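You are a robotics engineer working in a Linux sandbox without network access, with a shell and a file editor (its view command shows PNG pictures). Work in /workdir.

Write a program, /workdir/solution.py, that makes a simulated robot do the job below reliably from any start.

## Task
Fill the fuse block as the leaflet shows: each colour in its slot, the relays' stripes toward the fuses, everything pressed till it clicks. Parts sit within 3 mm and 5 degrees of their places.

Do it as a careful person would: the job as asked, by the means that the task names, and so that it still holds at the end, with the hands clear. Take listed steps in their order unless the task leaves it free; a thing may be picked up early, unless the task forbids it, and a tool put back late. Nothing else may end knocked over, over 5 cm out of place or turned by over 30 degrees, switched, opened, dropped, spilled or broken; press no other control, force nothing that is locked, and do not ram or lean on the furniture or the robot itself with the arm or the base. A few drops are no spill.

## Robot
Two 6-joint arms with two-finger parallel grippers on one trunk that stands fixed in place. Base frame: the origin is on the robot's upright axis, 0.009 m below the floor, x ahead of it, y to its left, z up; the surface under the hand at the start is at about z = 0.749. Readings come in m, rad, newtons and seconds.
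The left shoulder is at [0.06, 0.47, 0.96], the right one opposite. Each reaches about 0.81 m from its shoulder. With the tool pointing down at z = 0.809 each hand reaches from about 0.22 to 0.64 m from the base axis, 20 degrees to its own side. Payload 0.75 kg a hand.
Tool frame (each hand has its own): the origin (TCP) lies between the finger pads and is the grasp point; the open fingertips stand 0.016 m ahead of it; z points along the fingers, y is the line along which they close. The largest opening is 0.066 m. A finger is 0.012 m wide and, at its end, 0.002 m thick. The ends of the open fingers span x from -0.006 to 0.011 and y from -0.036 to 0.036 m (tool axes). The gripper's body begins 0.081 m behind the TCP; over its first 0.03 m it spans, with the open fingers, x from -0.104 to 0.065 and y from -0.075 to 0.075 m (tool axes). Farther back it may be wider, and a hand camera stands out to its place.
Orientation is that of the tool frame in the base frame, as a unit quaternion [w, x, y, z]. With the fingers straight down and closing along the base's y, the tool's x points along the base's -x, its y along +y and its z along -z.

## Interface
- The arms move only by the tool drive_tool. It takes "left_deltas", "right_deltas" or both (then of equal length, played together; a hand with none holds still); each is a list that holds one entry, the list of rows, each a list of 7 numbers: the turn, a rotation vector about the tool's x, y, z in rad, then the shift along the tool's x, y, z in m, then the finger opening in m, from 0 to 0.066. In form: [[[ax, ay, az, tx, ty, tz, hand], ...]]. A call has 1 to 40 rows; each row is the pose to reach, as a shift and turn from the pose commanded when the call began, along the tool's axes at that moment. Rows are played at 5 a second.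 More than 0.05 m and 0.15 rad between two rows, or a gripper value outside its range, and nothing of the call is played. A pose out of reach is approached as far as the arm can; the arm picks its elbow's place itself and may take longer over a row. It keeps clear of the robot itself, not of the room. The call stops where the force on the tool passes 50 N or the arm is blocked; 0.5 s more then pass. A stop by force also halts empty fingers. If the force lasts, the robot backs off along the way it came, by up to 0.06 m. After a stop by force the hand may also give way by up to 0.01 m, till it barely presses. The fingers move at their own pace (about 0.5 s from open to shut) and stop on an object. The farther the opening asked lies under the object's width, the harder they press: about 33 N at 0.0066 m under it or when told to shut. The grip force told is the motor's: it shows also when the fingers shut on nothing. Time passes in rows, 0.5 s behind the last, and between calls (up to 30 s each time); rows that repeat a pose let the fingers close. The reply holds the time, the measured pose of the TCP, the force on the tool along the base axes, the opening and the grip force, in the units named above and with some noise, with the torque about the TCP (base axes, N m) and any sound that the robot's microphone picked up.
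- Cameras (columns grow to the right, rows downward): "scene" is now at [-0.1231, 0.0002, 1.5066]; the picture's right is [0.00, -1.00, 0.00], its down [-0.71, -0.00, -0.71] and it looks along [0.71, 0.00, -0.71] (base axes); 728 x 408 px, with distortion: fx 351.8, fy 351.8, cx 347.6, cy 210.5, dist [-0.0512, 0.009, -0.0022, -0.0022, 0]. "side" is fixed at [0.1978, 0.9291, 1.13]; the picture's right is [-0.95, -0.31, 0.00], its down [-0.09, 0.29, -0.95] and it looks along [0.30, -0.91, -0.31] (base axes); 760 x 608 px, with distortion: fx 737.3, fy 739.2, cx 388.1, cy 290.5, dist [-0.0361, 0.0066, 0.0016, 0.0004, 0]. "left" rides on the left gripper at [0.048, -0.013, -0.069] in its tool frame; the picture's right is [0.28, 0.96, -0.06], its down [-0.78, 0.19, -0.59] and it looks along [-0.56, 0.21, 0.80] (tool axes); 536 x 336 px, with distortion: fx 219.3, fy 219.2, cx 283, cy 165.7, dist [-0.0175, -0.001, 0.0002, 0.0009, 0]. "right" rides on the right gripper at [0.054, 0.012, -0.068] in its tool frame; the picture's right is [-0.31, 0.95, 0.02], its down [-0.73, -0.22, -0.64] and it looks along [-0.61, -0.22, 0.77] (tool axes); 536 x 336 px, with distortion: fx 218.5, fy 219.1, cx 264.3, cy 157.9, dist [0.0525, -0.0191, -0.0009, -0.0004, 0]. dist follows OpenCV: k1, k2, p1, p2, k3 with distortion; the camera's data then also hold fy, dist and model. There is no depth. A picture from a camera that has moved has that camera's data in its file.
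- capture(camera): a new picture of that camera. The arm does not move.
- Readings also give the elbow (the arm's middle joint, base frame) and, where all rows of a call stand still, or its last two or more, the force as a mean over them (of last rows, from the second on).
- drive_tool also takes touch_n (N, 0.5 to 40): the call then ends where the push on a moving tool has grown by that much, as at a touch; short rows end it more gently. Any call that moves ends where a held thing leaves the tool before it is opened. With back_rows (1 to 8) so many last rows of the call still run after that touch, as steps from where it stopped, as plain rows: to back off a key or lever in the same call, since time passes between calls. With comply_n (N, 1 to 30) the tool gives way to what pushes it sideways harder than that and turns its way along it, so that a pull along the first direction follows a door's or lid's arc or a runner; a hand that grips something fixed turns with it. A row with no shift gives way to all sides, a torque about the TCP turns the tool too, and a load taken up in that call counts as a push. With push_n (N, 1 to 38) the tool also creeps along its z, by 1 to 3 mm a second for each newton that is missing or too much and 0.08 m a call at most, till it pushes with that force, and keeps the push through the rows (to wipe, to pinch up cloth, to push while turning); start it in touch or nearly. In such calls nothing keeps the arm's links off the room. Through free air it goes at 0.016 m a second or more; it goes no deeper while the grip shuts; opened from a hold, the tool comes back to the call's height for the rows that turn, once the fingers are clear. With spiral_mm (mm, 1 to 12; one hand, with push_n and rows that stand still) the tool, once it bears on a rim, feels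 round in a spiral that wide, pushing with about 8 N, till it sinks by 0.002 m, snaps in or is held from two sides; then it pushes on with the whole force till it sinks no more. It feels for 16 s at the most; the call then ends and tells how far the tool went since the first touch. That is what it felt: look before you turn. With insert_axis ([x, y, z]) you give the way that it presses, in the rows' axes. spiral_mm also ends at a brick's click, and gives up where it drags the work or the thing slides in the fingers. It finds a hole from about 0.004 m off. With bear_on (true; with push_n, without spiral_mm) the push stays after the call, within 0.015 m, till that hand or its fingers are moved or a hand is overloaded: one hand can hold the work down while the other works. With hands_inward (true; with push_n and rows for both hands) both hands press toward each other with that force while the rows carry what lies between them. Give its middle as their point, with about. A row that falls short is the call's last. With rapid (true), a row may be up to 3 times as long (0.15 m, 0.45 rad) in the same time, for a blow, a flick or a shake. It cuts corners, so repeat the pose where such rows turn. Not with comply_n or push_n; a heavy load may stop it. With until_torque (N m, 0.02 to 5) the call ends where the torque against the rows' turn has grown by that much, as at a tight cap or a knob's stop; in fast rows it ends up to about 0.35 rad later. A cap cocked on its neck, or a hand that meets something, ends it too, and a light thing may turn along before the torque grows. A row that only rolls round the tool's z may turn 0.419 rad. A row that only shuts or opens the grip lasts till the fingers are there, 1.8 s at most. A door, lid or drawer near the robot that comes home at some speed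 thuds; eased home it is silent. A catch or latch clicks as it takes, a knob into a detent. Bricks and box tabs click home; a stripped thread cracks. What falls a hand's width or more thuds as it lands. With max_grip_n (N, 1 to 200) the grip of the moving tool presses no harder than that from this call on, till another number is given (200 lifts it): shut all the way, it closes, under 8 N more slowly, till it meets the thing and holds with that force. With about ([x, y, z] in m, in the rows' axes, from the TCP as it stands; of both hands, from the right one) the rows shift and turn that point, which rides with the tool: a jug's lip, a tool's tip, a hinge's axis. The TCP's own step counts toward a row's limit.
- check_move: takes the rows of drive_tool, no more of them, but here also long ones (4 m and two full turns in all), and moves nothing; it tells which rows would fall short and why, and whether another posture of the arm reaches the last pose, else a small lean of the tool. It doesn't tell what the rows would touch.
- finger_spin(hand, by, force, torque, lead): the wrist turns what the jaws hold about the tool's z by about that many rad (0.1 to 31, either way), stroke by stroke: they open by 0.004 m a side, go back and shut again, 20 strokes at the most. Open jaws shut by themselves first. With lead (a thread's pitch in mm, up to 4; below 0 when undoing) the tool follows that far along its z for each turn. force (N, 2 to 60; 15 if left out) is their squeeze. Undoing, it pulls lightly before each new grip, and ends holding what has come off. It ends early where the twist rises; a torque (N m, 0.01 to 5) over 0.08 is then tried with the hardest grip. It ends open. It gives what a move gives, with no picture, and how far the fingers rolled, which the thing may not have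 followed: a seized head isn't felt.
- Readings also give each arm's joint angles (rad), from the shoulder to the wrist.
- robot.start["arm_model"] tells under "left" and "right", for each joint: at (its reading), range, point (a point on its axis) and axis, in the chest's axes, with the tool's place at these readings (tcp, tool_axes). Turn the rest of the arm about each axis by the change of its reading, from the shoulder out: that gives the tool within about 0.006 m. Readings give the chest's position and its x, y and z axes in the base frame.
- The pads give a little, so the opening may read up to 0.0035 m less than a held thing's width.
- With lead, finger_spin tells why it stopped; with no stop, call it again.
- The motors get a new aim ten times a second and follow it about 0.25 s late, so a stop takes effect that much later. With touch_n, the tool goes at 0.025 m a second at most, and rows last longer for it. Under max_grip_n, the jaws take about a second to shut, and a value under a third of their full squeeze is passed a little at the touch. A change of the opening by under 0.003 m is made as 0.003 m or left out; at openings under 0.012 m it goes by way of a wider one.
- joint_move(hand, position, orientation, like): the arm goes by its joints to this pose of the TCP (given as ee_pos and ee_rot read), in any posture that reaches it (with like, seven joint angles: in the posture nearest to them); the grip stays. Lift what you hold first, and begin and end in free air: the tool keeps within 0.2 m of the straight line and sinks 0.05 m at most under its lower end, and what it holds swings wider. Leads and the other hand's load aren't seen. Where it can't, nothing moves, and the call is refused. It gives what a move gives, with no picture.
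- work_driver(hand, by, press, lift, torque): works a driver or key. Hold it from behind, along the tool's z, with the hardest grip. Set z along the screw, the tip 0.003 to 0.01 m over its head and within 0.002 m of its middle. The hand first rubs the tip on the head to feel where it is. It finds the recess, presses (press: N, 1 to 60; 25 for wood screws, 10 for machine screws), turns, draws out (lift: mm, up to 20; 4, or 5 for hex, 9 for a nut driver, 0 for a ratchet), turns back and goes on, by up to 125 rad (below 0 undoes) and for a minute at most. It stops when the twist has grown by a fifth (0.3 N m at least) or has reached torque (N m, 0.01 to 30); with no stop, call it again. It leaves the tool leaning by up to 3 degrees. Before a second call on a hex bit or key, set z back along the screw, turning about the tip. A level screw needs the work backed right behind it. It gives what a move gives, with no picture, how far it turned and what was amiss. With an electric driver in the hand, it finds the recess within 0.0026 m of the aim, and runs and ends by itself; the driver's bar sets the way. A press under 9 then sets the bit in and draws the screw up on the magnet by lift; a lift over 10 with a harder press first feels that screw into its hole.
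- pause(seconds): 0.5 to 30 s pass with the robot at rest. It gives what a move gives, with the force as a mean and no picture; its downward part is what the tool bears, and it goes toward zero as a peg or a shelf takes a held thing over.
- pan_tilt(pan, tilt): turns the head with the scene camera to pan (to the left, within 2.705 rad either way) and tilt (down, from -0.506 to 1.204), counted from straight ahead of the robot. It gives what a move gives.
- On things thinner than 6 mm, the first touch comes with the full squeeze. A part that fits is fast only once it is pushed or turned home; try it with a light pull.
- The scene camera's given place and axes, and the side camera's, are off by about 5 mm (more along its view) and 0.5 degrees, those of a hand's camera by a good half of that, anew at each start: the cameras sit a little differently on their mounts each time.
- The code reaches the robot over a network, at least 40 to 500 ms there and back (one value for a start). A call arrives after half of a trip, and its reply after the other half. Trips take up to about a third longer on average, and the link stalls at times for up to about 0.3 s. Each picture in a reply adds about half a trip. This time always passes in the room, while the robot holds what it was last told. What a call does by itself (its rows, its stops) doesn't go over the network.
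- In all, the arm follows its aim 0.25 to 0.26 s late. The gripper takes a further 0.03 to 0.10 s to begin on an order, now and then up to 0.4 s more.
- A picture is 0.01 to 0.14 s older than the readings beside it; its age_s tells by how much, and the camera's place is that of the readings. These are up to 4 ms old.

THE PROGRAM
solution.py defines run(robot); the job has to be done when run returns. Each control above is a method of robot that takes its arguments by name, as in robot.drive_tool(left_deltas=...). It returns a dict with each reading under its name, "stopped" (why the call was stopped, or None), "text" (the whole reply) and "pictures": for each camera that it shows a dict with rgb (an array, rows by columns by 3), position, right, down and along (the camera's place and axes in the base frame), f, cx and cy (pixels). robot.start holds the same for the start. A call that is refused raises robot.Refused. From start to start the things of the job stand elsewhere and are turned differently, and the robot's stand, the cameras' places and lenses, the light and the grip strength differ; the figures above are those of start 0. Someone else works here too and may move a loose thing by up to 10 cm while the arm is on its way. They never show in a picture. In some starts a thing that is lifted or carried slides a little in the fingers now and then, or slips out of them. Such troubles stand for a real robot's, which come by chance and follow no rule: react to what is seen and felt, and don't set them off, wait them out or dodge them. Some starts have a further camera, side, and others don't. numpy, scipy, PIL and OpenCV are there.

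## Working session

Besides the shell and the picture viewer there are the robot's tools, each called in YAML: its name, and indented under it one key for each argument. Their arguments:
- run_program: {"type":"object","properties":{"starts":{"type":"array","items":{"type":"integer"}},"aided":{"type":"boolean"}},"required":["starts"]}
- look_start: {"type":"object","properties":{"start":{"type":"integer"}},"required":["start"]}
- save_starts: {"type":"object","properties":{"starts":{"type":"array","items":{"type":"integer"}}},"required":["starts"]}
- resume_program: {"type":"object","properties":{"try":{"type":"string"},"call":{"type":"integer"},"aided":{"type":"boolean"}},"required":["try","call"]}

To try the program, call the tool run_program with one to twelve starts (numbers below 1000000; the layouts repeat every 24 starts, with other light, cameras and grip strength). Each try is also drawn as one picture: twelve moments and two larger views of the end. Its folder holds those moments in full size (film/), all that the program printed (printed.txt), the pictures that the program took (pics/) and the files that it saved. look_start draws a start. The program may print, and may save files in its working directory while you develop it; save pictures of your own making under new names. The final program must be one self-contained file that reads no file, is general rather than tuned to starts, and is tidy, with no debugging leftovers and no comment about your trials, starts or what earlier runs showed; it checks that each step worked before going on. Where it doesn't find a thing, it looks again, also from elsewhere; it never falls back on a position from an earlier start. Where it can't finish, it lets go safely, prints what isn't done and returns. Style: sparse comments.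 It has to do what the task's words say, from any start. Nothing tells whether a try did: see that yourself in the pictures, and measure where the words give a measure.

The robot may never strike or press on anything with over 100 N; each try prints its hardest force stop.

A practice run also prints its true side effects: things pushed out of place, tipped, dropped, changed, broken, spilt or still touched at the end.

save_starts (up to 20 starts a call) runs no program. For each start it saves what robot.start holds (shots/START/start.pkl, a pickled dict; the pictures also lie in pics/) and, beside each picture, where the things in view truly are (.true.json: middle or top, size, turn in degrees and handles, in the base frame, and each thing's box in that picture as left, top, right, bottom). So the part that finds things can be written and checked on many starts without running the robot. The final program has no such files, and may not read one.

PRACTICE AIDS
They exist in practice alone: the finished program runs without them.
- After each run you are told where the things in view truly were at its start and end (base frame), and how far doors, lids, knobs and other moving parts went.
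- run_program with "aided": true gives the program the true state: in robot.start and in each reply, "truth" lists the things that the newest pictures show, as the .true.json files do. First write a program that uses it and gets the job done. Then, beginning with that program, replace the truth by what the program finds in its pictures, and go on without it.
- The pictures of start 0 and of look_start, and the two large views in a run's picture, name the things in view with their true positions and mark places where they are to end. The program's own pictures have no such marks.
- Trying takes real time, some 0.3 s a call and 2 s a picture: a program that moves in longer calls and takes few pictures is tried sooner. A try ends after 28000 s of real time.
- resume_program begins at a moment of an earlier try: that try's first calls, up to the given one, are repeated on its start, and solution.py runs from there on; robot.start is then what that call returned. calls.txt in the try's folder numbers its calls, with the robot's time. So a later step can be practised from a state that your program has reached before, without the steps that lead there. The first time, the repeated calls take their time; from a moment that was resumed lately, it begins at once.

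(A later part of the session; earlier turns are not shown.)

```bash
cd /workdir && cat src/60_plan.py src/70_hold.py
```

```text
# ---------------------------------------------------------------- choosing grips and stopovers

PAD = np.array([(x, 0, z) for x, z in grid(np.arange(-9, 10), np.arange(3.5, 16)) if abs(x - 0.5) < 10.6 - 0.32 * z]) * MM
SLANTS = np.array([0, 10, 20, 28, 34, 38, 41, 44, 47, 50, 54, 60, 70, 80, 90, 100, 110, 120, 128, 135, 142, 160, 180])
PLAIN_SLANTS = 0, 20, 38, 44, 50, 70, 90, 110, 135
STOPOVER, HOPELESS = 4, 30
PICK_GAPS, SEAT_GAP, SEAT_LEAN = (0.006, 0.013), (0.004,), 11 * DEG
# The tool's poses in a part's frame; the plain ones are a few that stand for all.
Grips = collections.namedtuple("Grips", "poses width cost firm plain")
Take = collections.namedtuple("Take", "cost arm approach opening grip width firm")


def pinch(frame, face, width, across, along, firm=True, slants=SLANTS):
    """Grips that close along a frame's y on two faces."""
    slants, offsets = np.r_[slants, -slants[1:]], grid(across, [0], along) * MM
    turns = np.concatenate([tool_turn(0, slants * DEG, on_top) for on_top in (True, False)])[:, None]
    poses = pose(turns, offsets - turns @ PAD_MIDDLE).reshape(-1, 4, 4)
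    pad = apply(poses, PAD)[..., ::2]
    touch = ramp((face - abs(pad)).min(-1), -0.5 * MM, 0.5 * MM)
    middle = (pad * touch[..., None]).sum(1) / (touch.sum(1, keepdims=True) + 1e-6)
    cost = 2.5 * (1 - touch.sum(1) / touch.sum(1).max()) + 120 * abs(middle[:, 0]) + 50 * abs(middle[:, 1] + 0.002 * firm)
    plain = np.outer(np.tile(np.isin(abs(slants), PLAIN_SLANTS), 2), np.arange(len(offsets)) == norm(offsets).argmin())
    return Grips(frame @ poses, np.full(len(cost), width), cost + 3 * (not firm), np.full(len(cost), firm), plain.ravel())


@functools.cache
def grips_of(kind):
    """Every way to hold a kind of part: by its sides, or less firmly between its top and the blades' tips."""
    x, y, z = kind.half
    endways, length = pose(rot_x(np.pi / 2), -UP * kind.travel / 2), 2 * z + kind.travel
    if kind is FUSE:
        sets = [pinch(pose(rot_z(np.pi / 2)), (y, z), 2 * x, np.arange(-4, 4.1, 1), (-4, -1, 2, 5)),
                pinch(pose(), (x, z), 2 * y, [0], (-1, 2, 5))]
        sets += [pinch(endways @ pose(rot_y(flip), [side, 0, 0]), (0.004, 0.002), length, (-2, 0, 2), np.arange(1, 5),
                       False, SLANTS[:10]) for side in (-0.007, 0.007) for flip in (0, np.pi)]
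    elif kind is RELAY:
        sets = [pinch(pose(rot_z(a)), (x, z), 2 * y, (-8, -4, 0, 4, 8), (-1, 3, 7)) for a in (0, np.pi / 2)]
    else:
        sets = [pinch(pose(rot_z(a)), (0.003, z), 2 * y, (-3, 0, 3), (0.1 * z / MM, 0.5 * z / MM))
                for a in np.arange(0, 180, 15) * DEG]
    if kind in (RELAY, CAN):
        sets += [pinch(endways @ pose(rot_y(a)), (0.009, 0.009), length, (-3, 0, 3), (-4,), False, SLANTS[:11])
                 for a in np.arange(4) * np.pi / 2]
    return Grips(*map(np.concatenate, zip(*sets)))


def effort(rig, arm, T, width, boxes, lean, gaps):
    """What it costs to have the tool at these poses, leaning by up to `lean` if it must: costs, poses, openings."""
    cost, opening = np.full(len(T), np.inf), width + gaps[0]
    T, angle = arm.lean_to_reach(T)
    i = np.flatnonzero((angle <= lean) & (T[:, 2, 2] < -0.5))
    q = arm.solve(T[i])
    slack = np.minimum(arm.slack(q), arm.slack(arm.solve(shifted(T[i], UP * 0.03))))
    i, q, slack = i[slack > 0.01], q[slack > 0.01], slack[slack > 0.01]
    room = 1
    for play in gaps * (len(i) > 0):
        span = np.minimum(width[i] * (1 + np.sin(angle[i])) + play, OPEN)
        room = np.minimum(room, rig.clearance(arm.body(q, span), boxes, rig.table - SUPPORT_GIVE, 0.008))
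        price = np.interp(room, [-0.003, 0, 0.003, 0.008], [15, 2.5, 0.2, 0], np.inf) + 150 * (gaps[-1] - play)
        price += 15 * angle[i] + ramp(slack, 0.15, 0.01)
        opening[i], cost[i] = np.where(price < cost[i], span, opening[i]), np.minimum(price, cost[i])
    return cost, T, opening


def resting(kind):
    """The turns in which a part can be set down, and the risk of each."""
    sides = {FUSE: (0, 180), RELAY: (0, 90, 180, 270), CAN: range(0, 360, 30), CAP: ()}[kind]
    faces = [(rot_x(np.pi / 2) @ rot_z(roll * DEG), 0) for roll in sides] + [(np.eye(3), 6 * (kind is RELAY))] * (kind in (RELAY, CAP))
    yaws = np.arange(0, 360, 30 if kind.round else 20) * DEG
    return np.concatenate([rot_z(yaws) @ R for R, _ in faces]), np.repeat([risk for _, risk in faces], len(yaws))


class Route:
    """The ways for a kind of part into a seat, straight or by way of a free spot on the table."""

    def __init__(self, rig, kind, seat):
        self.rig, self.kind, self.seat, self.grips = rig, kind, seat, grips_of(kind)
        self.homes = pose(p=SEATS[seat] + UP * kind.half[2]) @ kind.same
        self.finish = {arm: self.seating(arm, self.grips).min(0) + self.grips.cost for arm in rig.arms}

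    def efforts(self, arm, places, grips, wanted, lean=0.0, gaps=(0.012,), but=None):
        """The cost of each wanted pair of a place of the part and a grip."""
        down = places[:, 2, :3] @ grips.poses[:, :3, 2].T < -0.5
        i, j = np.nonzero(wanted & down)
        cost, boxes = np.full(down.shape, np.inf), self.rig.obstacles(but)
        for k in np.array_split(np.arange(len(i)), len(i) // 2000 + 1):
            T = places[i[k]] @ grips.poses[j[k]]
            cost[i[k], j[k]] = effort(self.rig, arm, T, grips.width[j[k]], boxes, lean, gaps)[0]
        return cost

    def seating(self, arm, grips):
        cost = self.efforts(arm, self.rig.block() @ self.homes, grips, grips.firm & (grips.cost < 2.5), SEAT_LEAN, SEAT_GAP)
        return cost + 1.5 * (1 - unit(apply(grips.poses, arm.eye()[:3, 3]))[:, 2])

    def stopovers(self):
        """Poses on the table and what the rest of the way costs from each."""
        rig, grips = self.rig, self.grips
        spots = grid(np.arange(0.27, 0.46, 0.01), np.arange(-0.2, 0.21, 0.01), [rig.table + 0.01])
        room = rig.clearance((spots[:, None], np.zeros(1)), rig.obstacles(), 0, 0.065)
        spot = spots[np.argmax(6 * room - np.max([norm(spots - arm.shoulder) for arm in rig.arms], 0))]
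        turns, risk = resting(self.kind)
        places = pose(turns, spot)
        places[:, 2, 3] = rig.table - (turns[:, 2] @ self.kind.shape.corners.T).min(1)
        onward = HOPELESS + np.random.rand(len(places))
        for arm, finish in self.finish.items():
            cost = self.efforts(arm, places, grips, self.promising(places, finish)) + finish
            onward = np.minimum(onward, cost.min(1))
        moves = np.hstack([(self.efforts(arm, places, grips, grips.plain) + grips.cost / 2)[:, grips.plain] for arm in rig.arms])
        for _ in range(3):
            onward = np.minimum(onward, (moves + (moves.T + onward + risk + STOPOVER).min(1)).min(1))
        return places, onward + risk + STOPOVER

    def promising(self, places, cost):
        """For each place, some of the cheaper grips that keep the fingertips off the table."""
        tips = apply(self.grips.poses, finger_points(FINGER[:1, 0]))
        fit = (np.einsum("pi,gti->pgt", places[:, 2, :3], tips).min(2) + places[:, 2, 3:] > self.rig.table) & np.isfinite(cost)
        fit &= places[:, 2, :3] @ self.grips.poses[:, :3, 2].T < -0.6
        return fit & (np.where(fit, cost, np.inf).argsort(1).argsort(1) < 15000 // len(places))

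    def start(self, part):
        """The best way to take a part: its cost, the arm, the tool's pose in the part's frame, the width and the opening."""
        grips, lean, options = self.grips, (20 if self.kind is RELAY else 7) * DEG, []
        takes = {arm: self.efforts(arm, part.T[None], grips, True, lean, PICK_GAPS, part)[0] for arm in self.rig.arms}
        for arm, take in takes.items():
            take += sum(2 * ramp(norm((grips.poses - failed)[:, :3, :3]).max(1), 0.3, 0) for failed in part.failed)
            options.append((take + self.finish[arm], arm))
        if min(cost.min() for cost, _ in options) > min((take + grips.cost).min() for take in takes.values()) + STOPOVER:
            places, onward = self.stopovers
            best = np.argsort(onward)[:60]
            for arm, take in takes.items():
                put = self.efforts(arm, places[best], grips, self.promising(places[best], take + grips.cost))
                options.append(((put + onward[best, None]).min(0) + take + grips.cost, arm))
        cost, arm = min(options, key=lambda option: option[0].min())
        i = [cost.argmin()]
        _, T, opening = effort(self.rig, arm, part.T @ grips.poses[i], grips.width[i], self.rig.obstacles(part), lean, PICK_GAPS)
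        return Take(cost.min(), arm, inv(part.T) @ T[0], opening[0], grips.poses[i[0]], grips.width[i[0]], grips.firm[i[0]])

    def destination(self, hold, seat_allowed):
        """Where a held part goes next: its home in the block's frame, or else a pose on the table."""
        grip = Grips(*(np.array([value]) for value in (inv(hold.T), hold.width, 0, hold.firm and seat_allowed, True)))
        seating = self.seating(hold.arm, grip)[:, 0]
        if seating.min() > STOPOVER:
            places, onward = self.stopovers
            put = self.efforts(hold.arm, shifted(places, UP * 0.002), grip, True, 3 * DEG)[:, 0] + onward
            if put.min() < seating.min():
                return None, places[put.argmin()]
        return self.homes[seating.argmin()] if np.isfinite(seating.min()) else None, None


# ---------------------------------------------------------------- handling a part

STEADY, SLIPPED = [0.0005, 0.0005, 0.0005, 0.003, 0.003, 0.003], [0.002, 0.0006, 0.002, 0.005, 0.02, 0.005]


class Lost(Trouble):
    """The part has left the fingers."""


class Hold:
    """A part in a hand; T is its pose in the tool frame."""

    def __init__(self, rig, part, take):
        self.rig, self.part, self.kind = rig, part, part.kind
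        self.arm, self.width, self.firm, self.T = take.arm, take.width, take.firm, inv(take.grip)

    def points(self):
        return apply(self.T, self.kind.shape.corners)

    def pose(self):
        return self.arm.tool() @ self.T

    def pick(self, take):
        rig, arm, part = self.rig, self.arm, self.part
        rig.use(arm)
        arm.grip = take.opening
        rig.go(arm, arm.posture(shifted(part.T @ take.approach, UP * 0.034)))
        view = rig.snap(arm)
        T, share = refine(self.kind.shape, [view], part.T, [0.002] * 3 + [0.003] * 3, boxes=rig.fixtures(),
                          reaches=(7, 4, 3, 2), play=0.0003)
        note("  hover", round(share, 2), mm(T[:3, 3] - part.T[:3, 3]), film(view, self.kind, T))
        if share < 0.3:
            raise Trouble("the part is not where it was seen")
        grasp = T @ take.approach
        arm.settle(shifted(grasp, UP * 0.018), 0.0012, 3)
        arm.settle(grasp, 0.0015, 2, 0.006, 0.001)
        arm.jaws(0.0)
        note("  shut", mm(arm.width - self.width), mm(gap(arm.tool(), grasp)))
        if abs(arm.width + 0.001 - self.width) > (0.004 if norm(gap(take.grip, take.approach)[3:]) < 0.1 else 0.012):
            arm.jaws(take.opening)
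            arm.line(shifted(arm.tool(), UP * 0.04))
            raise Trouble("the grip missed")
        self.T = pose(p=(apply(inv(arm.tool()) @ grasp, PAD_MIDDLE) - PAD_MIDDLE) * [1, 0, 1]) @ self.T
        rig.parts.remove(part)

    def lift(self, by=0.045):
        self.arm.line(shifted(self.arm.tool(), UP * by))
        self.feel()

    def feel(self):
        if self.arm.width < self.width - 0.005 or "left the" in self.arm.reply["text"]:
            raise Lost("the part slipped out")

    def carry(self, T):
        """Takes the part to a pose in free air."""
        try:
            self.rig.go(self.arm, self.arm.posture(T @ inv(self.T)), self.points(), 0.7)
        finally:
            self.feel()

    def examine(self):
        """Measures how the part sits in the fingers; returns the view."""
        kind, view = self.kind, self.rig.snap(self.arm)
        views = [view.placed(self.arm.eye())]
        T, share = refine(kind.shape, views, self.T, STEADY, reaches=(5, 4, 3, 2), play=0.0002)
        if share < 0.55:
            slides = pose(p=PAD_MIDDLE) @ pose(rot_y(np.arange(-40, 41, 2.5) * DEG)) @ pose(p=-PAD_MIDDLE) @ self.T
            shifts = grid(np.arange(-8, 9), [0], np.arange(-8, 9)) * MM
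            scores = rate(kind.shape, views, slides, shifts) - 8 * norm(shifts) - abs(np.linspace(-0.2, 0.2, len(slides)))[:, None]
            i, j = divmod(scores.argmax(), len(shifts))
            slid, better = refine(kind.shape, views, shifted(slides[i], shifts[j]), SLIPPED, play=0.0002)
            note("    wide", round(share, 2), round(better, 2), mm(gap(self.T, slid)))
            if better > share + 0.2:
                T, share = slid, better
        if kind is RELAY:
            turned = T @ pose(rot_z(np.arange(4) * np.pi / 2))
            stripes = [Part(kind, U, share, views, ()).stripe for U in turned]
            stripes[0] < max(stripes) and note("    stripes", np.round(stripes, 2))
            T = turned[np.argmax(stripes)] if max(stripes) > max(0.2, stripes[0] + 0.5) else T
        note("  held", round(share, 2), mm(T[:3, 3] - self.T[:3, 3]), (turn_of(T[:3, :3] @ self.T[:3, :3].T) / DEG).round(1), film(views[0], kind, T))
        self.T = T
        return view

    def release(self, play):
        arm = self.arm
        arm.jaws(min(OPEN, self.width + play))
        arm.line(shifted(arm.tool(), UP * 0.04))

    def set_down(self, place):
        arm = self.arm
        self.carry(shifted(place, UP * 0.03))
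        arm.settle(shifted(place, UP * 0.006) @ inv(self.T), 0.002, 2)
        arm.line(shifted(place, -UP * 0.001) @ inv(self.T), 0.003)
        self.feel()
        note("  down", mm(self.pose()[:3, 3] - place[:3, 3]))
        self.release(0.012)
        self.part.T, self.part.checked, self.part.failed = place, False, []
        self.rig.parts.append(self.part)

    def height(self):
        """How far the part's body stands above the block."""
        return apply(self.pose(), -UP * self.kind.half[2])[2] - self.rig.state[2]

    def over(self, home, height):
        """The tool's pose that has the blades' tips over their slots."""
        goal, tips = shifted(self.rig.block() @ home, UP * height), UP * self.kind.shape.corners[:, 2].min()
        T = goal @ inv(self.T)
        for _ in range(3):
            T = self.arm.lean_to_reach(T[None])[0][0]
            T = shifted(T, apply(goal, tips) - apply(T @ self.T, tips))
        return T

    def sight(self):
        view = self.examine()
        self.rig.unsettle_block(0.0006)
        before = self.rig.state[:4].copy()
        count = self.rig.see_block(view, [apply(self.pose(), self.kind.shape.corners)])
        note("  block", count, round(self.rig.surprise, 1), mm(self.rig.state[:4] - before))
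        return count

    def started(self):
        note("  height", mm(self.height() - self.kind.travel), mm(apply(inv(self.rig.block() @ self.home) @ self.pose(), UP * self.kind.shape.corners[:, 2].min())[:2]), self.arm.clicked)
        return self.arm.clicked or self.height() < self.kind.travel - 0.003

    def feed(self, home):
        """Lowers the part into its socket, feeling about for it if need be; True once it has gone in a little."""
        arm, travel = self.arm, self.kind.travel
        arm.settle(self.over(home, travel + 0.0035), 0.0007, 3)
        arm.line(self.over(home, travel - 0.006), 0.002)
        for radius in (0.0015, 0.003, 0.0045):
            if self.started():
                return True
            a = np.linspace(0, 4 * np.pi, 20)
            circle = np.c_[np.cos(a), np.sin(a), 0 * a] * radius * np.minimum(1, 1.5 * np.sin(a / 4))[:, None]
            arm.follow(arm.posture(shifted(self.over(home, travel - 0.006), circle)), 1)
        return self.started()

    def press(self):
        """Pushes harder and harder until the click."""
        arm = self.arm
        for force in (12, 20, 27, 33, 38, 43):
            if arm.clicked or arm.reply["stopped"]:
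                break
            arm.follow([arm.q] * 2, force)
            note("  press", force, mm(self.height()), arm.reply[arm.name + "_contact_force"], arm.clicked)
        arm.relax()
        return arm.clicked

    def insert(self, home):
        rig, arm, travel = self.rig, self.arm, self.kind.travel
        self.home = home
        for _ in range(3):
            self.carry(shifted(rig.block() @ home, UP * (travel + 0.036)))
            if self.sight():
                break
            rig.relocate_block(arm, self)
        arm.clicked = False
        for _ in range(3):
            arm.line(self.over(home, travel + 0.009))
            self.feel()
            self.sight()
            if self.feed(home) and self.press():
                return
            note("  FAILED", film(rig.snap(arm), self.kind, self.pose()))
        raise Trouble("the part would not go in")
```

```bash
cd /workdir && cat src/80_job.py src/dbg.py lib.py sm.py fv.py t14.py
```

```text
# ---------------------------------------------------------------- the job

TRIES = 6
SWEEP = np.array([(0.58, 0.17), (0.44, 0.17), (0.32, 0.08), (0.3, 0.28), (0.32, 0.46), (0.45, 0.33), (0.48, 0.47),
                  (0.57, 0.33), (0.66, 0.46), (0.69, 0.3)])


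class Job:
    def __init__(self, robot):
        self.rig = Rig(robot)

    def set_up(self):
        rig = self.rig
        rig.locate_block()
        views = []
        for arm in rig.arms:
            rig.calibrate(arm)
            views += self.sweep(arm, SWEEP * [1, -arm.side])
        self.colours = read_leaflet(rig)
        note("colours", self.colours)
        self.take_stock(views)

    def wanted(self):
        return collections.Counter(part for seat, part in enumerate(zip(SOCKETS, self.colours)) if seat not in self.rig.seated)

    def sweep(self, arm, spots):
        rig, views = self.rig, []
        for spot in spots:
            q, sight = rig.viewpoints(arm, np.r_[spot, rig.table + 0.055], 0.2, 0.4)
            if len(q):
                views.append(rig.look(arm, q[np.argmin(norm(sight - UP) + 0.15 * abs(q - arm.q).max(1))]))
                rig.see_block(views[-1])
        return views

    def take_stock(self, views):
        """Finds the trays and all loose parts anew, from these views and an overview."""
        rig = self.rig
        overview = rig.overview()
        rig.see_block(overview)
        for view in views:
            view.T = rig.camera(view)
        rig.trays = find_trays(rig, overview, views)
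        pockets = [(0, WHITE, point) for shape, T in rig.trays if shape is TRAYS[1] for point in apply(T, POCKETS)]
        rig.parts = []
        self.add_parts(views + [overview], pockets)

    def add_parts(self, views, extra=(), near=None):
        rig = self.rig
        for view in views:
            find_paints(rig, view)
        spots = [spot for spot in spot_paints(rig, views) if spot[0] > 0.18 and (near is None or norm(spot[2] - near) < 0.15)]
        rig.parts = find_parts(rig, views, [*extra, *spots], self.wanted())
        note("stock", *(describe(part) for part in rig.parts if near is None or norm(part.T[:3, 3] - near) < 0.15))

    def inspect(self, arm, part):
        """Measures a part from close by, and looks around if it is gone."""
        rig, point = self.rig, part.T[:3, 3]
        q, sight = rig.viewpoints(arm, point + UP * 0.004, 0.15)
        if len(q) < 20:
            q, sight = map(np.concatenate, zip((q, sight), rig.viewpoints(arm, point + UP * 0.004, 0.22, 0.4)))
        axis = unit(part.T[:3, 2 if abs(part.T[2, 2]) < 0.7 else 1] * [1, 1, 0]) * 0.8
        views, stale, found = [], np.zeros(len(q)), None
        for wish in (0, -axis, axis, np.cross(axis, UP), np.cross(UP, axis))[:len(q)]:
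            i = np.argmin(norm(sight - unit(UP + wish)) + 0.12 * abs(q - arm.q).max(1) + stale)
            stale += 2 * ramp(norm(sight - sight[i]), 0.5, 0)
            views.append(rig.look(arm, q[i]))
            find_paints(rig, views[-1])
            if len(views) >= min(3, len(q)):
                shown = [view.around(point) for view in views]
                kinds = [kind for kind in KINDS if kind is part.kind or part.worth < 0.85 and part.colour in kind.colours]
                fits = [fit_part(rig, kind, shown, point, known=part.T) for kind in kinds]
                found = max(filter(None, fits), key=lambda fit: fit.worth, default=None)
                if not found or found.worth > 0.65 and found.margin > 0.025:
                    break
        note(" inspect", arm.name, len(views), describe(part), "->", found and describe(found), found and mm(found.T[:3, 3] - point),
             found and round(found.margin, 2), *[film(view, (found or part).kind, (found or part).T) for view in views])
        rig.parts.remove(part)
        if found and max(found.worth, found.share - 0.2) > 0.5:
            found.checked, found.failed = True, part.failed
            rig.parts = [other for other in rig.parts if not found.overlaps(other)] + [found]
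        elif views:
            self.add_parts(views, near=point)

    def search(self, kind):
        """Looks again for a part that is missing: first at doubtful finds, then everywhere."""
        rig = self.rig
        doubtful = [part for part in rig.parts if not part.checked and set(part.kind.colours) & set(kind.colours)]
        wanted = self.wanted()
        have = collections.Counter((part.kind, part.colour) for part in rig.parts)
        doubtful = [part for part in doubtful if have[part.kind, part.colour] > wanted[part.kind, part.colour]]
        for part in doubtful:
            if part in rig.parts:
                self.inspect(rig.arms[int(part.T[1, 3] < 0)], part)
        if not doubtful:
            self.take_stock([view for arm in rig.arms
                             for view in self.sweep(arm, SWEEP * [1, -arm.side] + np.random.uniform(-0.05, 0.05, SWEEP.shape))])

    def choose(self, route):
        """The part that is easiest to bring to a seat, freshly measured, and how to take it."""
        rig, fresh = self.rig, None
        for _ in range(6):
            parts = [part for part in rig.parts if part.kind is route.kind and part.colour == self.colours[route.seat]]
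            if not parts:
                break
            takes = [(route.start(part), part) for part in parts]
            take, part = min(takes, key=lambda pair: min(pair[0].cost, 50) + 10 * ramp(pair[1].worth, 0.7, 0.4) - 3 * (pair[1] is fresh))
            note(" plan", *(f"{t.cost:.1f}" for t, _ in takes), take.arm.name, describe(part))
            if part is fresh:
                return (part, take) if np.isfinite(take.cost) else (None, None)
            self.inspect(take.arm if np.isfinite(take.cost) else rig.arms[int(part.T[1, 3] < 0)], part)
            fresh = rig.parts[-1] if rig.parts and rig.parts[-1].checked else None
        return None, None

    def advance(self, seat):
        """Brings a part into a seat, or one step nearer to it."""
        rig = self.rig
        route = Route(rig, SOCKETS[seat], seat)
        part, take = self.choose(route)
        if not part:
            return self.search(route.kind)
        hold = Hold(rig, part, take)
        part.failed.append(take.grip)
        note(" take", round(take.cost, 1), "tilt", round(np.arccos(-(part.T @ take.approach)[2, 2]) / DEG), round(np.arccos(-take.grip[2, 2]) / DEG),
             "lean", round(norm(gap(take.grip, take.approach)[3:]) / DEG), mm(apply(take.grip, PAD_MIDDLE)), mm(take.width), mm(take.opening))
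        hold.pick(take)
        try:
            hold.lift()
            hold.examine()
            home, place = route.destination(hold, True)
            if home is not None:
                try:
                    hold.insert(home)
                    rig.seated[seat] = route.kind, home
                    note("SEATED", seat)
                    return hold.release(0.004)
                except Trouble as trouble:
                    note("TROUBLE", trouble)
                    hold.lift()
                place = route.destination(hold, False)[1]
            hold.set_down(part.T if place is None else place)
        except Lost:
            note("LOST", hold.pose()[:3, 3])
            spot = hold.pose()[:3, 3]
            self.add_parts(self.sweep(hold.arm, spot[:2] + grid((-0.05, 0.05), (-0.05, 0.05))), near=np.r_[spot[:2], rig.table + 0.03])

    def fill(self):
        rig = self.rig
        for row in np.arange(len(SEATS)).reshape(3, -1):
            places = apply(rig.block(), SEATS[row])
            far = np.min([norm(places - arm.shoulder) for arm in rig.arms], 0)
            first = far + [(SOCKETS[seat] is CAN) - (SOCKETS[seat] is CAP) for seat in row]
            for seat in row[np.argsort(-first)].tolist():
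                for _ in range(TRIES):
                    if seat in rig.seated:
                        break
                    checkpoint(self, seat)
                    try:
                        self.advance(seat)
                    except Trouble as trouble:
                        note("TROUBLE", trouble)
        rig.use(None)


import pickle, time, traceback
np.set_printoptions(precision=4, suppress=True, linewidth=170)
LOG = []
class Spy:
    def __init__(s, robot):
        s.r = robot; s.start = robot.start; s.Refused = robot.Refused; s.truth = robot.start.get('truth'); s.n = 0; s.last=dict(robot.start); SPY[0] = s
    def __getattr__(s, name):
        def f(**kw):
            r = getattr(s.r, name)(**kw); s.n += 1
            s.truth = r.get('truth', s.truth); s.last.update(r)
            odd = [l for l in r['text'].split('\n') if not l.startswith(('time_s', 'left_', 'right_', 'chest', 'head', 'taken')) and 'joints allow' not in l]
            if odd: note('   #', name, odd)
            return r
        return f
def near(robot, p):
    t = min(robot.truth, key=lambda t: norm(np.array(t['centre']) - p) + (t['name']=='fuse block'))
    return t
def mm(v): return (np.asarray(v) * 1e3).round(1)
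NOTES = []
SPY = [None]
def note(*a):
    s = SPY[0]
    line = (f"{s.n} {s.last['time_s']} " if s else '') + ' '.join(str(x) for x in a)
    if s: open('notes.txt', 'a').write(line + '\n')
    else: print(line)
import io
class Pk(pickle.Pickler):
    def persistent_id(s, o):
        if isinstance(o, type) and globals().get(o.__name__) is o and o.__module__ == Pk.__module__: return 'g:' + o.__name__
        if type(o).__name__ in ('Spy', 'Fake'): return 'robot'
        if type(o).__name__ == 'Kind': return 'k:' + o.name
    def reducer_override(s, o):
        if isinstance(o, View): return object.__new__, (View,), {k: v for k, v in o.__dict__.items() if k not in ('lab', 'edges', 'tints', 'hsv')}
        return NotImplemented
class Un(pickle.Unpickler):
    def persistent_load(s, p): return SPY[0] if p == 'robot' else globals()[p[2:]] if p[0] == 'g' else globals()[p[2:].upper()]
import gzip
def save(o, path):
    with gzip.open(path, 'wb', 1) as f: Pk(f).dump(o)
def load(path): return Un(gzip.open(path, 'rb')).load()

FILM = []; T0 = time.time()
def describe(p): return f"{COLOURS[p.colour]}-{p.kind.name}({p.T[0,3]:.2f},{p.T[1,3]:.2f},t{np.arccos(np.clip(p.T[2,2],-1,1))/DEG:.0f},w{p.worth:.2f})"
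def draw(a,shape,v,T,f=lambda u:u,col=(255,0,255)):
    u,n,w=outline(shape,v,T)
    for p in f(u[w>.1]): cv2.circle(a,tuple(np.round(np.clip(p,-999,999)*8).astype(int).tolist()),6,col,-1,cv2.LINE_AA,3)
def crop(v,p,fits=(),size=160,half=.032,text=''):
    u=v.project(p); k=size/2/(v.f[0]*half/max(.02,v.depth(p)))
    a=cv2.warpAffine(v.rgb,np.c_[np.eye(2)*k,size/2-u*k],(size,size),flags=cv2.INTER_CUBIC)
    for sh,T in fits: draw(a,sh,v,T,lambda x:(x-u)*k+size/2)
    cv2.putText(a,text,(2,12),0,.42,(0,0,0),3);cv2.putText(a,text,(2,12),0,.42,(255,255,255),1); return a
def film(view, kind, T):
    v = copy.copy(view); v.paints = None; v.arm = v.arm and v.arm.name
    v.rgb = cv2.imencode('.jpg', v.rgb, [cv2.IMWRITE_JPEG_QUALITY, 96, cv2.IMWRITE_JPEG_SAMPLING_FACTOR, cv2.IMWRITE_JPEG_SAMPLING_FACTOR_444])[1]; v.hidden = cv2.imencode('.png', v.hidden)[1]
    FILM.append((v, kind, T)); return f'f{len(FILM)-1}'
CHECK = {}
def checkpoint(job, seat):
    note('==== seat', seat, SOCKETS[seat].name, COLOURS[job.colours[seat]], 'cpu', round(time.process_time()), 'wall', round(time.time() - T0))
    f = io.BytesIO(); Pk(f).dump(job); CHECK[SPY[0].n] = f.getvalue()
    if len(CHECK) > LIMIT: raise KeyboardInterrupt
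def run(robot):
    robot = Spy(robot)
    try:
        if RESUME:
            job = Un(io.BytesIO(load(f'/workdir/runs/{RESUME[0]}/check.pkl')[RESUME[1]])).load(); robot.n = RESUME[1]
        else:
            job = Job(robot); job.set_up()
        job.fill()
    except KeyboardInterrupt: pass
    except Exception: print(traceback.format_exc())
    finally: save(FILM, 'film.pkl'); save(CHECK, 'check.pkl')
    print('seated', len(job.rig.seated), 'steps', len(CHECK))
import os; os.environ["OPENBLAS_NUM_THREADS"]="1"
import glob,json,sys
for f in sorted(glob.glob('/workdir/src/[1-9]*.py'))+['/workdir/src/dbg.py']: exec(compile(open(f).read(),f,'exec'))
from mont import mont
S=[0,24,1,25,2,3,4,5,6,7,8,9,34,11,12,13,14,15,16,17,18,19,20,21,22,23]
def truth(s):
    T={}
    for f in glob.glob(f'/workdir/shots/{s}/pics/*.true.json'):
        for t in json.load(open(f))['things']: T[tuple(t['centre'])]=t
    return list(T.values())
def start(s): return pickle.load(open(f'/workdir/shots/{s}/start.pkl','rb'))
class Fake:
    def __init__(s,n): s.start=start(n) if isinstance(n,int) else n

import os
if os.path.exists('/workdir/v/a.png'): os.remove('/workdir/v/a.png')
RUNS={int(d.split('start')[1]):d for d in sorted(glob.glob('/workdir/runs/01[678]_*'))}
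def data(s): return load(RUNS[s]+'/data.pkl')
def prep(s):
    D=data(s); rig=D['rig']
    for v in D['cal']+D['leaf']+D['survey']+[v for t,vs in D['close'] for v in vs]+[D['scene'],D['scene2']]: v.T=rig.camera(v)
    return D,rig
def pmap(f,xs):
    import multiprocessing as mp
    with mp.get_context('fork').Pool(2) as p: return p.map(f,xs,1)
cv2.setNumThreads(0)
def prep2(s):
    D,rig=prep(s); grey={}
    D['all']=D['cal']+D['leaf']+D['survey']+[v for t,vs in D['close'] for v in vs]+[D['scene'],D['scene2']]
    P=apply(rig.block(),grid((-90,-45,0,45,90),(-60,-50,-40,-25,-5,10,40,60),[0])*MM)
    for arm in rig.arms+[None]:
        grey[arm]=np.median([np.median(sample(v.rgb,v.project(P))[v.shows(v.project(P))],0) for v in D['cal']+[D['scene']] if v.arm is arm],0)
    for v in D['all']: v.grey=grey[v.arm]
    f=f'/workdir/cache/trays{s}.pkl'
    if not os.path.exists(f): pickle.dump([(TRAYS.index(sh),T) for sh,T in find_trays(rig,D['scene'],D['survey'])],open(f,'wb'))
    rig.trays=[(TRAYS[i],T) for i,T in pickle.load(open(f,'rb'))]
    rig.cast=0.
    f=f'/workdir/cache/leaf{s}.pkl'
    if not os.path.exists(f): rig.fit_leaflet(D['survey']+D['leaf']+[D['scene']]); pickle.dump(rig.leaflet,open(f,'wb'))
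    rig.leaflet=pickle.load(open(f,'rb'))
    return D,rig
PAL=np.array([(255,0,0),(255,128,0),(255,255,0),(0,255,0),(0,80,255),(200,0,255),(255,255,255)])
def pv(v): return np.clip(v.paints@PAL,0,255).astype(np.uint8)
def check(r,s,n): return Un(io.BytesIO(load(f'/workdir/runs/{r:03d}_start{s}/check.pkl')[n])).load()
import sys,glob,re
# one line for each step
def steps(d):
    try: t=open(d+'/notes.txt').read()
    except: return []
    return re.split(r'(?m)^(?=\d+ [\d.]+ ====)',t)[1:]
def line(b):
    o=[]; L=b.strip().split('\n'); h=L[0].split(); o.append(f'{h[0]} s{h[4]} {h[6][:3]}-{h[5]}'); press=None
    for l in L[1:]:
        w=l.split()[2:]; r=' '.join(w)
        if not w: continue
        if w[0]!='press' and w[0]!='#' and press: o.append(press); press=None
        if w[0]=='inspect':
            f=re.findall(r' f(\d+)',r); o.append(f"I{w[1][0]}{w[2]}:{w[5][w[5].find('('):] if w[3].split('(')[0]==w[5].split('(')[0] else w[3]+'>'+w[5]}f{f[0] if f else ''}")
        elif w[0]=='plan' and min(float(x) for x in w[1:-2])>60: o.append('inf')
        elif w[0]=='take': o.append(f'T{w[1]}/{w[3]}/{w[4]}'+(f'/L{w[6]}' if w[6]!='0' else '')+('y' if w[-2]=='8.9' else 'z' if float(w[-2])>33 else ''))
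        elif w[0]=='hover' and float(w[1])<.55: o.append('hov'+w[1])
        elif w[0]=='held' and float(w[1])<.5: o.append('held'+w[1]+w[-1])
        elif w[0]=='height': o.append('h%.0f'%float(w[1]))
        elif w[0]=='press': press=f'P{w[1]}@{w[2]}'
        elif w[0]=='block' and w[1]=='0': o.append('b0')
        elif w[0]=='SEATED': o.append('OK')
        elif w[0] in('down','stock','stripes'): o.append(w[0])
        elif w[0].isupper() or w[0]=='tight': o.append(r[:60])
        elif w[0]=='#' and 'snap' not in r: o.append(r[:130])
    return ' '.join(o)
if __name__=='__main__':
  for a in sys.argv[1:]:
    r,_,ss=a.partition('/')
    for d in [f'runs/{int(r):03d}_start{s}' for s in ss.split(',')] if ss else sorted(glob.glob(f'runs/{int(r):03d}_*')):
        S=steps(d); print('##',d,S and S[-1].split('\n')[0])
        for b in S: print(line(b))
# fv.py [-s size] [-f] run:idx,idx-idx ...
exec(open('lib.py').read())
def unfilm(v):
    v=copy.copy(v); v.rgb=cv2.imdecode(v.rgb,1); v.hidden=cv2.imdecode(v.hidden,0); return v
if __name__=='__main__':
    ims=[]; size=160; full=False; half=.032; bare=False
    for a in sys.argv[1:]:
        if a=='-f': full=True; continue
        if a=='-b': bare=True; continue
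        if a[:2]=='-s': size=int(a[2:]); continue
        if a[:2]=='-h': half=float(a[2:]); continue
        r,ix=a.split(':'); r,s=r.split('/'); F=load(f'runs/{int(r):03d}_start{s}/film.pkl')
        for x in ix.split(','):
            x=x.split('-')
            for i in range(int(x[0]),min(len(F),int(x[-1])+1)):
                v,k,T=F[i]; v=unfilm(v)
                if full:
                    im=v.rgb.copy(); bare or draw(im,k.shape,v,T); cv2.putText(im,f'{s}:{i}',(2,12),0,.45,(255,0,255),1); ims.append(im)
                else: ims.append(crop(v,T[:3,3],[] if bare else [(k.shape,T)],size,half,f'{s}:{i}'))
    mont(ims,'v/a.png',min(len(ims),3 if full else 1600//size))
import re,glob,sys
from sm import steps
for d in sorted(glob.glob(f'runs/{int(sys.argv[1]):03d}_*')):
    for b in steps(d):
        L=b.split('\n'); h=L[0].split()
        if h[5] not in sys.argv[2].split(','): continue
        t=[l for l in L if ' take ' in l]; P=[l.split(None,3)[3] for l in L if ' press ' in l]
        if P: print(d[-2:],h[0],h[5],' '.join(t[0].split()[4:]),'|',' '.join(f"{p.split()[0]}:{p.split()[1]}({eval(p[p.index('['):p.index(']')+1])[2]:.0f})" for p in P[:7]),P[-1].split()[-1])
```

```bash
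cd /workdir && python3 sm.py 20/2,0,1; ls -la runs/020_start*/ | head -60
```

```text
## runs/020_start2 771 1258.5 ==== seat 17 cap red cpu 243 wall 2823
80 s5 whi-can Ir3:(0.25,-0.40,t90,w0.88)f0 T0.4/45/47 h-4 P43@7.1 FAILED f7 h-4 P43@7.3 FAILED f9 h-4 P43@6.7 FAILED f11 TROUBLE the part would not go in down
137 s5 whi-can Ir3:(0.27,0.02,t90,w0.83)f12 T0.4/43/47 h-7 P20@-0.7 OK
164 s0 bla-relay Ir3:(0.35,-0.29,t72,w0.91)f19 T0.6/28/44 b0 h-6 P27@-2.3 OK
193 s1 whi-relay Ir3:(0.36,-0.22,t90,w0.88)f26 T0.4/52/38 h-4 P27@0.4 OK
221 s2 bla-relay Ir3:(0.46,-0.32,t0,w0.96)f33 T0.5/20/20 h-6 P20@-0.9 OK
249 s3 bla-relay Ir3:(0.37,-0.49,t90,w0.90)f40 T0.4/52/38 h-4 P33@-1.1 OK
276 s4 whi-relay Ir3:(0.45,-0.38,t0,w0.96)f47 T0.5/10/10 h-4 P20@-0.3 OK
301 s6 blu-fuse Il3:(0.51,0.12,t0,w0.88)f54 T1.2/41/41y h-5 P27@-1.9 OK
329 s7 gre-fuse Il3:(0.59,0.26,t102,w0.87)f61 T1.7/48/54 h-4 P33@-2.8 OK
360 s8 ora-fuse Il3:(0.56,0.11,t0,w0.91)f68 T2.1/47/47 h-7 P27@-4.7 OK
386 s9 yel-fuse Ir3:(0.30,-0.06,t90,w0.91)f75 T6.8/0/90 down
406 s9 yel-fuse Ir3:(0.27,0.02,t90,w0.89)f80 T1.5/52/38 h-4 P33@-1.5 OK
434 s10 red-fuse Il3:(0.43,0.12,t99,w0.82)f87 T6.8/9/90 down
456 s10 red-fuse Ir3:(0.27,-0.00,t90,w0.89)f92 T1.8/52/38 h-6 P33@-3.8 OK
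487 s11 gre-fuse Il3:(0.72,0.25,t90,w0.84)f99 T35.2/44/90z down
509 s11 gre-fuse Il3:(0.27,0.00,t90,w0.86)f104 T7.0/0/90 down
529 s11 gre-fuse Ir3:(0.36,0.00,t90,w0.89)f109 T1.9/52/38 b0 b0 b0 b0 h-5 P33@-1.9 OK
569 s12 yel-fuse Il3:(0.52,0.17,t0,w0.94)f118 T0.7/28/28y b0 h-5 P33@-1.6 OK
599 s13 red-fuse Il3:(0.56,0.16,t0,w0.86)f125 T0.9/34/34y h-4 P33@-1.8 OK
628 s14 yel-fuse Il3:(0.62,0.32,t90,w0.88)f132 T2.2/30/60 h-4 P33@-1.2 OK
657 s15 blu-fuse Il3:(0.42,0.29,t90,w0.85)f139 T7.1/10/80 down
675 s15 blu-fuse Ir3:(0.27,-0.00,t90,w0.93)f144 T1.9/52/38 b0 h-6 P33@-3.9 OK
704 s16 ora-fuse Il3:(0.50,0.34,t90,w0.88)f151 T6.8/0/90 down
725 s16 ora-fuse Ir3:(0.27,-0.00,t90,w0.91)f156 T1.8/52/38 b0 b0 b0 b0 h-6 P33@-2.8 OK
771 s17 red-cap Ir3:(0.24,-0.20,t0,w0.85)f165 T0.7/44/44 h-3 h-3 h-9 P20@-1.6 OK
## runs/020_start0 1068 1795.6 ==== seat 12 fuse yellow cpu 400 wall 3697
81 s5 whi-can Ir3:(0.66,-0.32,t90,w0.88)f0 T5.1/18/100 down
102 s5 whi-can Ir3:(0.27,0.00,t90,w0.87)f5 T0.6/42/50 h-5 P38@-8.9 OK
133 s3 bla-relay Il3:(0.48,0.32,t0,w0.98)f12 T0.7/44/44 h-6 P33@-2.5 OK
163 s4 whi-relay Il3:(0.47,0.37,t1,w0.83)f19 T1.5/45/44 b0 h-2 h-3 h-3 h-3 P27@1.3 OK
191 s2 bla-relay Ir3:(0.46,-0.38,t90,w0.91)f26 T6.3/46/44 down
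211 s2 bla-relay Il3:black-relay(0.27,0.00,t0,w0.91)>Nonef31 stock Ir3:(0.38,-0.26,t90,w0.94)f34 T7.1/40/50 down
239 s2 bla-relay Il3:(0.28,0.08,t0,w0.94)f39 T1.0/20/20 h-4 P27@-0.9 OK
267 s1 whi-relay Ir3:(0.53,-0.14,t90,w0.90)f46 T6.9/40/50 down
287 s1 whi-relay Il3:(0.27,0.00,t0,w1.01)f51 T0.6/10/10 h-2 h-3 P33@-0.3 OK
319 s0 bla-relay stock
364 s0 bla-relay Ir3:(0.32,0.02,t180,w0.83)f58 T32.2/45/135 down
382 s0 bla-relay Ir3:(0.27,-0.05,t90,w0.92)f63 T4.8/30/120 down
400 s0 bla-relay Il3:(0.31,0.02,t90,w0.87)f68 T0.6/52/38 h-8 P43@2.9 FAILED f75 h-8 P33@-7.1 OK
445 s9 yel-fuse Ir3:(0.52,-0.29,t0,w0.93)f77 T0.9/34/34y h-4 P33@-1.0 OK
473 s10 red-fuse Ir3:(0.49,-0.28,t1,w0.80)f84 T0.9/20/20y h-6 P33@-2.8 OK
502 s8 ora-fuse Ir3:(0.52,-0.24,t0,w0.91)f91 T2.7/44/44y h-4 P33@-1.3 OK
531 s11 gre-fuse Il3:(0.35,0.41,t90,w0.89)f98 T6.8/0/90 down
552 s11 gre-fuse Ir3:(0.27,0.00,t90,w0.89)f103 T1.8/49/41 h-3 P27@0.5 OK
582 s7 gre-fuse Il3:(0.55,0.22,t90,w0.92)f110 T3.2/30/60 down
603 s7 gre-fuse Il3:(0.27,0.00,t90,w0.86)f115 T2.1/30/60 h-4 P27@-1.3 OK
632 s6 blu-fuse Il3:(0.52,0.46,t90,w0.87)f122 T1.8/49/41 h-5 P27@-4.4 OK
660 s15 blu-fuse Ir5:(0.50,-0.23,t54,w0.54)f129 T0.7/6/60 h-3 P27@-0.3 OK
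694 s16 ora-fuse stock
740 s16 ora-fuse stock
785 s16 ora-fuse Il3:(0.69,0.35,t90,w0.82)f138 T9.9/20/90z down
805 s16 ora-fuse Ir3:(0.27,-0.00,t90,w0.89)f143 T1.9/46/44 h-5 P27@-3.3 OK
834 s14 yel-fuse Il3:(0.41,0.21,t91,w0.85)f150 T9.3/8/90z down
854 s14 yel-fuse Ir3:(0.27,-0.00,t90,w0.85)f155 T2.0/36/54 h-3 P27@-0.9 OK
885 s13 red-fuse Il3:(0.39,0.05,t90,w0.85)f162 T4.4/40/50 h-6 P27@-2.6 OK
913 s12 yel-fuse stock
958 s12 yel-fuse stock
1003 s12 yel-fuse Il5:(0.43,-0.00,t119,w0.38)f169 stock Il5:(0.42,-0.03,t68,w0.46)f174 stock stock
1068 s12 yel-fuse
## runs/020_start1 1028 1943.3 ==== seat 13 fuse red cpu 556 wall 3792
78 s5 whi-can Ir3:(0.39,-0.26,t90,w0.88)f0 T0.4/40/50 h-5 P20@-1.3 OK
102 s3 bla-relay Ir3:(0.51,-0.19,t1,w0.96)f7 T0.6/28/28 h-5 P20@0.5 OK
129 s2 bla-relay Ir3:(0.56,-0.39,t90,w0.91)f14 T7.0/20/70 down
149 s2 bla-relay Ir3:(0.27,0.00,t90,w0.89)f19 T3.9/52/38 h-6 P43@-3.7 FAILED f26 b0 h-13 P20@-3.5 OK
190 s1 whi-relay Ir3:(0.51,-0.24,t10,w0.80)f28 T1.9/42/41 h-0 h-6 P27@-1.9 OK
217 s4 whi-relay Ir3:(0.62,-0.22,t91,w0.82)f35 T34.4/26/110 TROUBLE the grip missed
233 s4 whi-relay Ir3:(0.63,-0.22,t90,w0.82)f39 inf stock
285 s4 whi-relay inf Ir3:(0.63,-0.22,t90,w0.86)f42 inf stock
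337 s4 whi-relay inf Ir3:(0.63,-0.22,t90,w0.88)f45 inf stock
389 s4 whi-relay inf Ir3:(0.63,-0.22,t90,w0.86)f48 inf stock
441 s4 whi-relay inf Ir3:(0.63,-0.22,t90,w0.85)f51 inf stock
493 s0 bla-relay Ir3:(0.51,-0.40,t90,w0.93)f54 T31.3/10/100 down
514 s0 bla-relay Ir3:(0.27,0.00,t90,w0.87)f59 T31.5/10/100 down
535 s0 bla-relay Ir3:(0.27,-0.08,t90,w0.88)f64 T31.4/10/100 down
553 s0 bla-relay Ir3:(0.27,0.00,t90,w0.91)f69 T31.7/20/110 held0.42f73 down
574 s0 bla-relay Ir3:(0.27,-0.08,t90,w0.89)f74 T31.6/20/110 down
593 s0 bla-relay Ir3:(0.27,0.01,t90,w0.87)f79 T31.3/10/100 down
613 s9 yel-fuse Il3:(0.53,0.34,t0,w0.87)f84 T0.6/28/28y h-4 P27@-1.5 OK
639 s8 ora-fuse Il3:orange-fuse(0.55,0.24,t0,w0.87)>red-fuse(0.55,0.24,t0,w0.88)f91 Il3:(0.68,0.42,t90,w0.76)f94 T2.8/30/60 h-4 P27@-1.1 OK
673 s10 red-fuse Il3:(0.56,0.29,t0,w0.87)f101 T1.0/38/38y h-5 P27@-3.5 OK
702 s7 gre-fuse Il3:(0.41,0.30,t90,w0.87)f108 T3.2/30/60 h-3 P27@-2.4 OK
730 s6 blu-fuse Il3:(0.51,0.24,t0,w0.89)f115 T0.7/10/10y h-6 P20@-3.3 OK
756 s11 gre-fuse Il3:(0.73,0.36,t90,w0.89)f122 T9.9/44/90z down
777 s11 gre-fuse Ir3:(0.27,0.01,t90,w0.89)f127 T3.2/36/54 h-5 P27@-3.3 OK
807 s15 blu-fuse Il3:(0.58,0.48,t90,w0.85)f134 T1.5/30/60 h-5 P27@-2.8 OK
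837 s16 ora-fuse Il3:(0.60,0.42,t90,w0.85)f141
843 s16 ora-fuse stock
888 s16 ora-fuse Il3:orange-fuse(0.56,0.24,t0,w0.87)>red-fuse(0.55,0.24,t0,w0.94)f144 Il3:(0.60,0.42,t90,w0.86)f147
900 s16 ora-fuse stock
945 s16 ora-fuse Il3:orange-fuse(0.55,0.24,t0,w0.78)>red-fuse(0.55,0.24,t13,w0.71)f150 Il3:(0.60,0.42,t90,w0.85)f153
957 s16 ora-fuse stock
1002 s14 yel-fuse Il3:(0.52,0.46,t90,w0.87)f156 T1.3/30/60 h-4 P27@-1.3 OK
1028 s13 red-fuse
runs/020_start0/:
total 15264
drwxr-xr-x  4 agent agent     4096 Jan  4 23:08 .
drwxr-xr-x 52 agent agent     4096 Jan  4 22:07 ..
-rw-r--r--  1 agent agent    23857 Jan  1  1970 calls.txt
-rw-r--r--  1 agent agent   879748 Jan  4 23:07 check.pkl
drwxr-xr-x  2 agent agent     4096 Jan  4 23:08 film
-rw-r--r--  1 agent agent 12955881 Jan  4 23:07 film.pkl
-rw-r--r--  1 agent agent  1579368 Jan  1  1970 film.png
-rw-r--r--  1 agent agent    31512 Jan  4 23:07 notes.txt
drwxr-xr-x  2 agent agent    28672 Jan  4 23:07 pics
-rw-r--r--  1 agent agent       19 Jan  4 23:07 printed.txt
-rw-r--r--  1 agent agent    94295 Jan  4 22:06 solution.py

runs/020_start1/:
total 13804
drwxr-xr-x  4 agent agent     4096 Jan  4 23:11 .
drwxr-xr-x 52 agent agent     4096 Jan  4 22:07 ..
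-rw-r--r--  1 agent agent    22834 Jan  1  1970 calls.txt
-rw-r--r--  1 agent agent   897902 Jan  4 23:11 check.pkl
drwxr-xr-x  2 agent agent     4096 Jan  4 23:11 film
-rw-r--r--  1 agent agent 11352574 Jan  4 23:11 film.pkl
-rw-r--r--  1 agent agent  1662956 Jan  1  1970 film.png
-rw-r--r--  1 agent agent    29429 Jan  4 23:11 notes.txt
drwxr-xr-x  2 agent agent    36864 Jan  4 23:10 pics
-rw-r--r--  1 agent agent       19 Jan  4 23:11 printed.txt
-rw-r--r--  1 agent agent    94295 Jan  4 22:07 solution.py

runs/020_start2/:
total 15620
drwxr-xr-x  4 agent agent     4096 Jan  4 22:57 .
drwxr-xr-x 52 agent agent     4096 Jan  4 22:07 ..
-rw-r--r--  1 agent agent    17712 Jan  1  1970 calls.txt
-rw-r--r--  1 agent agent   674213 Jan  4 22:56 check.pkl
drwxr-xr-x  2 agent agent     4096 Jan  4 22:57 film
-rw-r--r--  1 agent agent 13464921 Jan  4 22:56 film.pkl
-rw-r--r--  1 agent agent  1656212 Jan  1  1970 film.png
-rw-r--r--  1 agent agent    30133 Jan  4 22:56 notes.txt
drwxr-xr-x  2 agent agent    20480 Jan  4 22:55 pics
-rw-r--r--  1 agent agent       19 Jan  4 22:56 printed.txt
-rw-r--r--  1 agent agent    94295 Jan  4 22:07 solution.py

runs/020_start3/:
total 184
drwxr-xr-x  4 agent agent  4096 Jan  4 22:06 .
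drwxr-xr-x 52 agent agent  4096 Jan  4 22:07 ..
drwxr-xr-x  2 agent agent 36864 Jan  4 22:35 .link
-rw-r--r--  1 agent agent 20864 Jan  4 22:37 notes.txt
drwxr-xr-x  2 agent agent 12288 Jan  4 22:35 pics
-rw-r--r--  1 agent agent     0 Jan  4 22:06 printed.txt
-rw-r--r--  1 agent agent 94295 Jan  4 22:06 solution.py

runs/020_start4/:
total 26708
drwxr-xr-x  4 agent agent     4096 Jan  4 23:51 .
drwxr-xr-x 52 agent agent     4096 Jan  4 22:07 ..
-rw-r--r--  1 agent agent    29076 Jan  1  1970 calls.txt
-rw-r--r--  1 agent agent   887520 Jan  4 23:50 check.pkl
drwxr-xr-x  2 agent agent     4096 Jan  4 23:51 film
-rw-r--r--  1 agent agent 24548715 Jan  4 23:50 film.pkl
```

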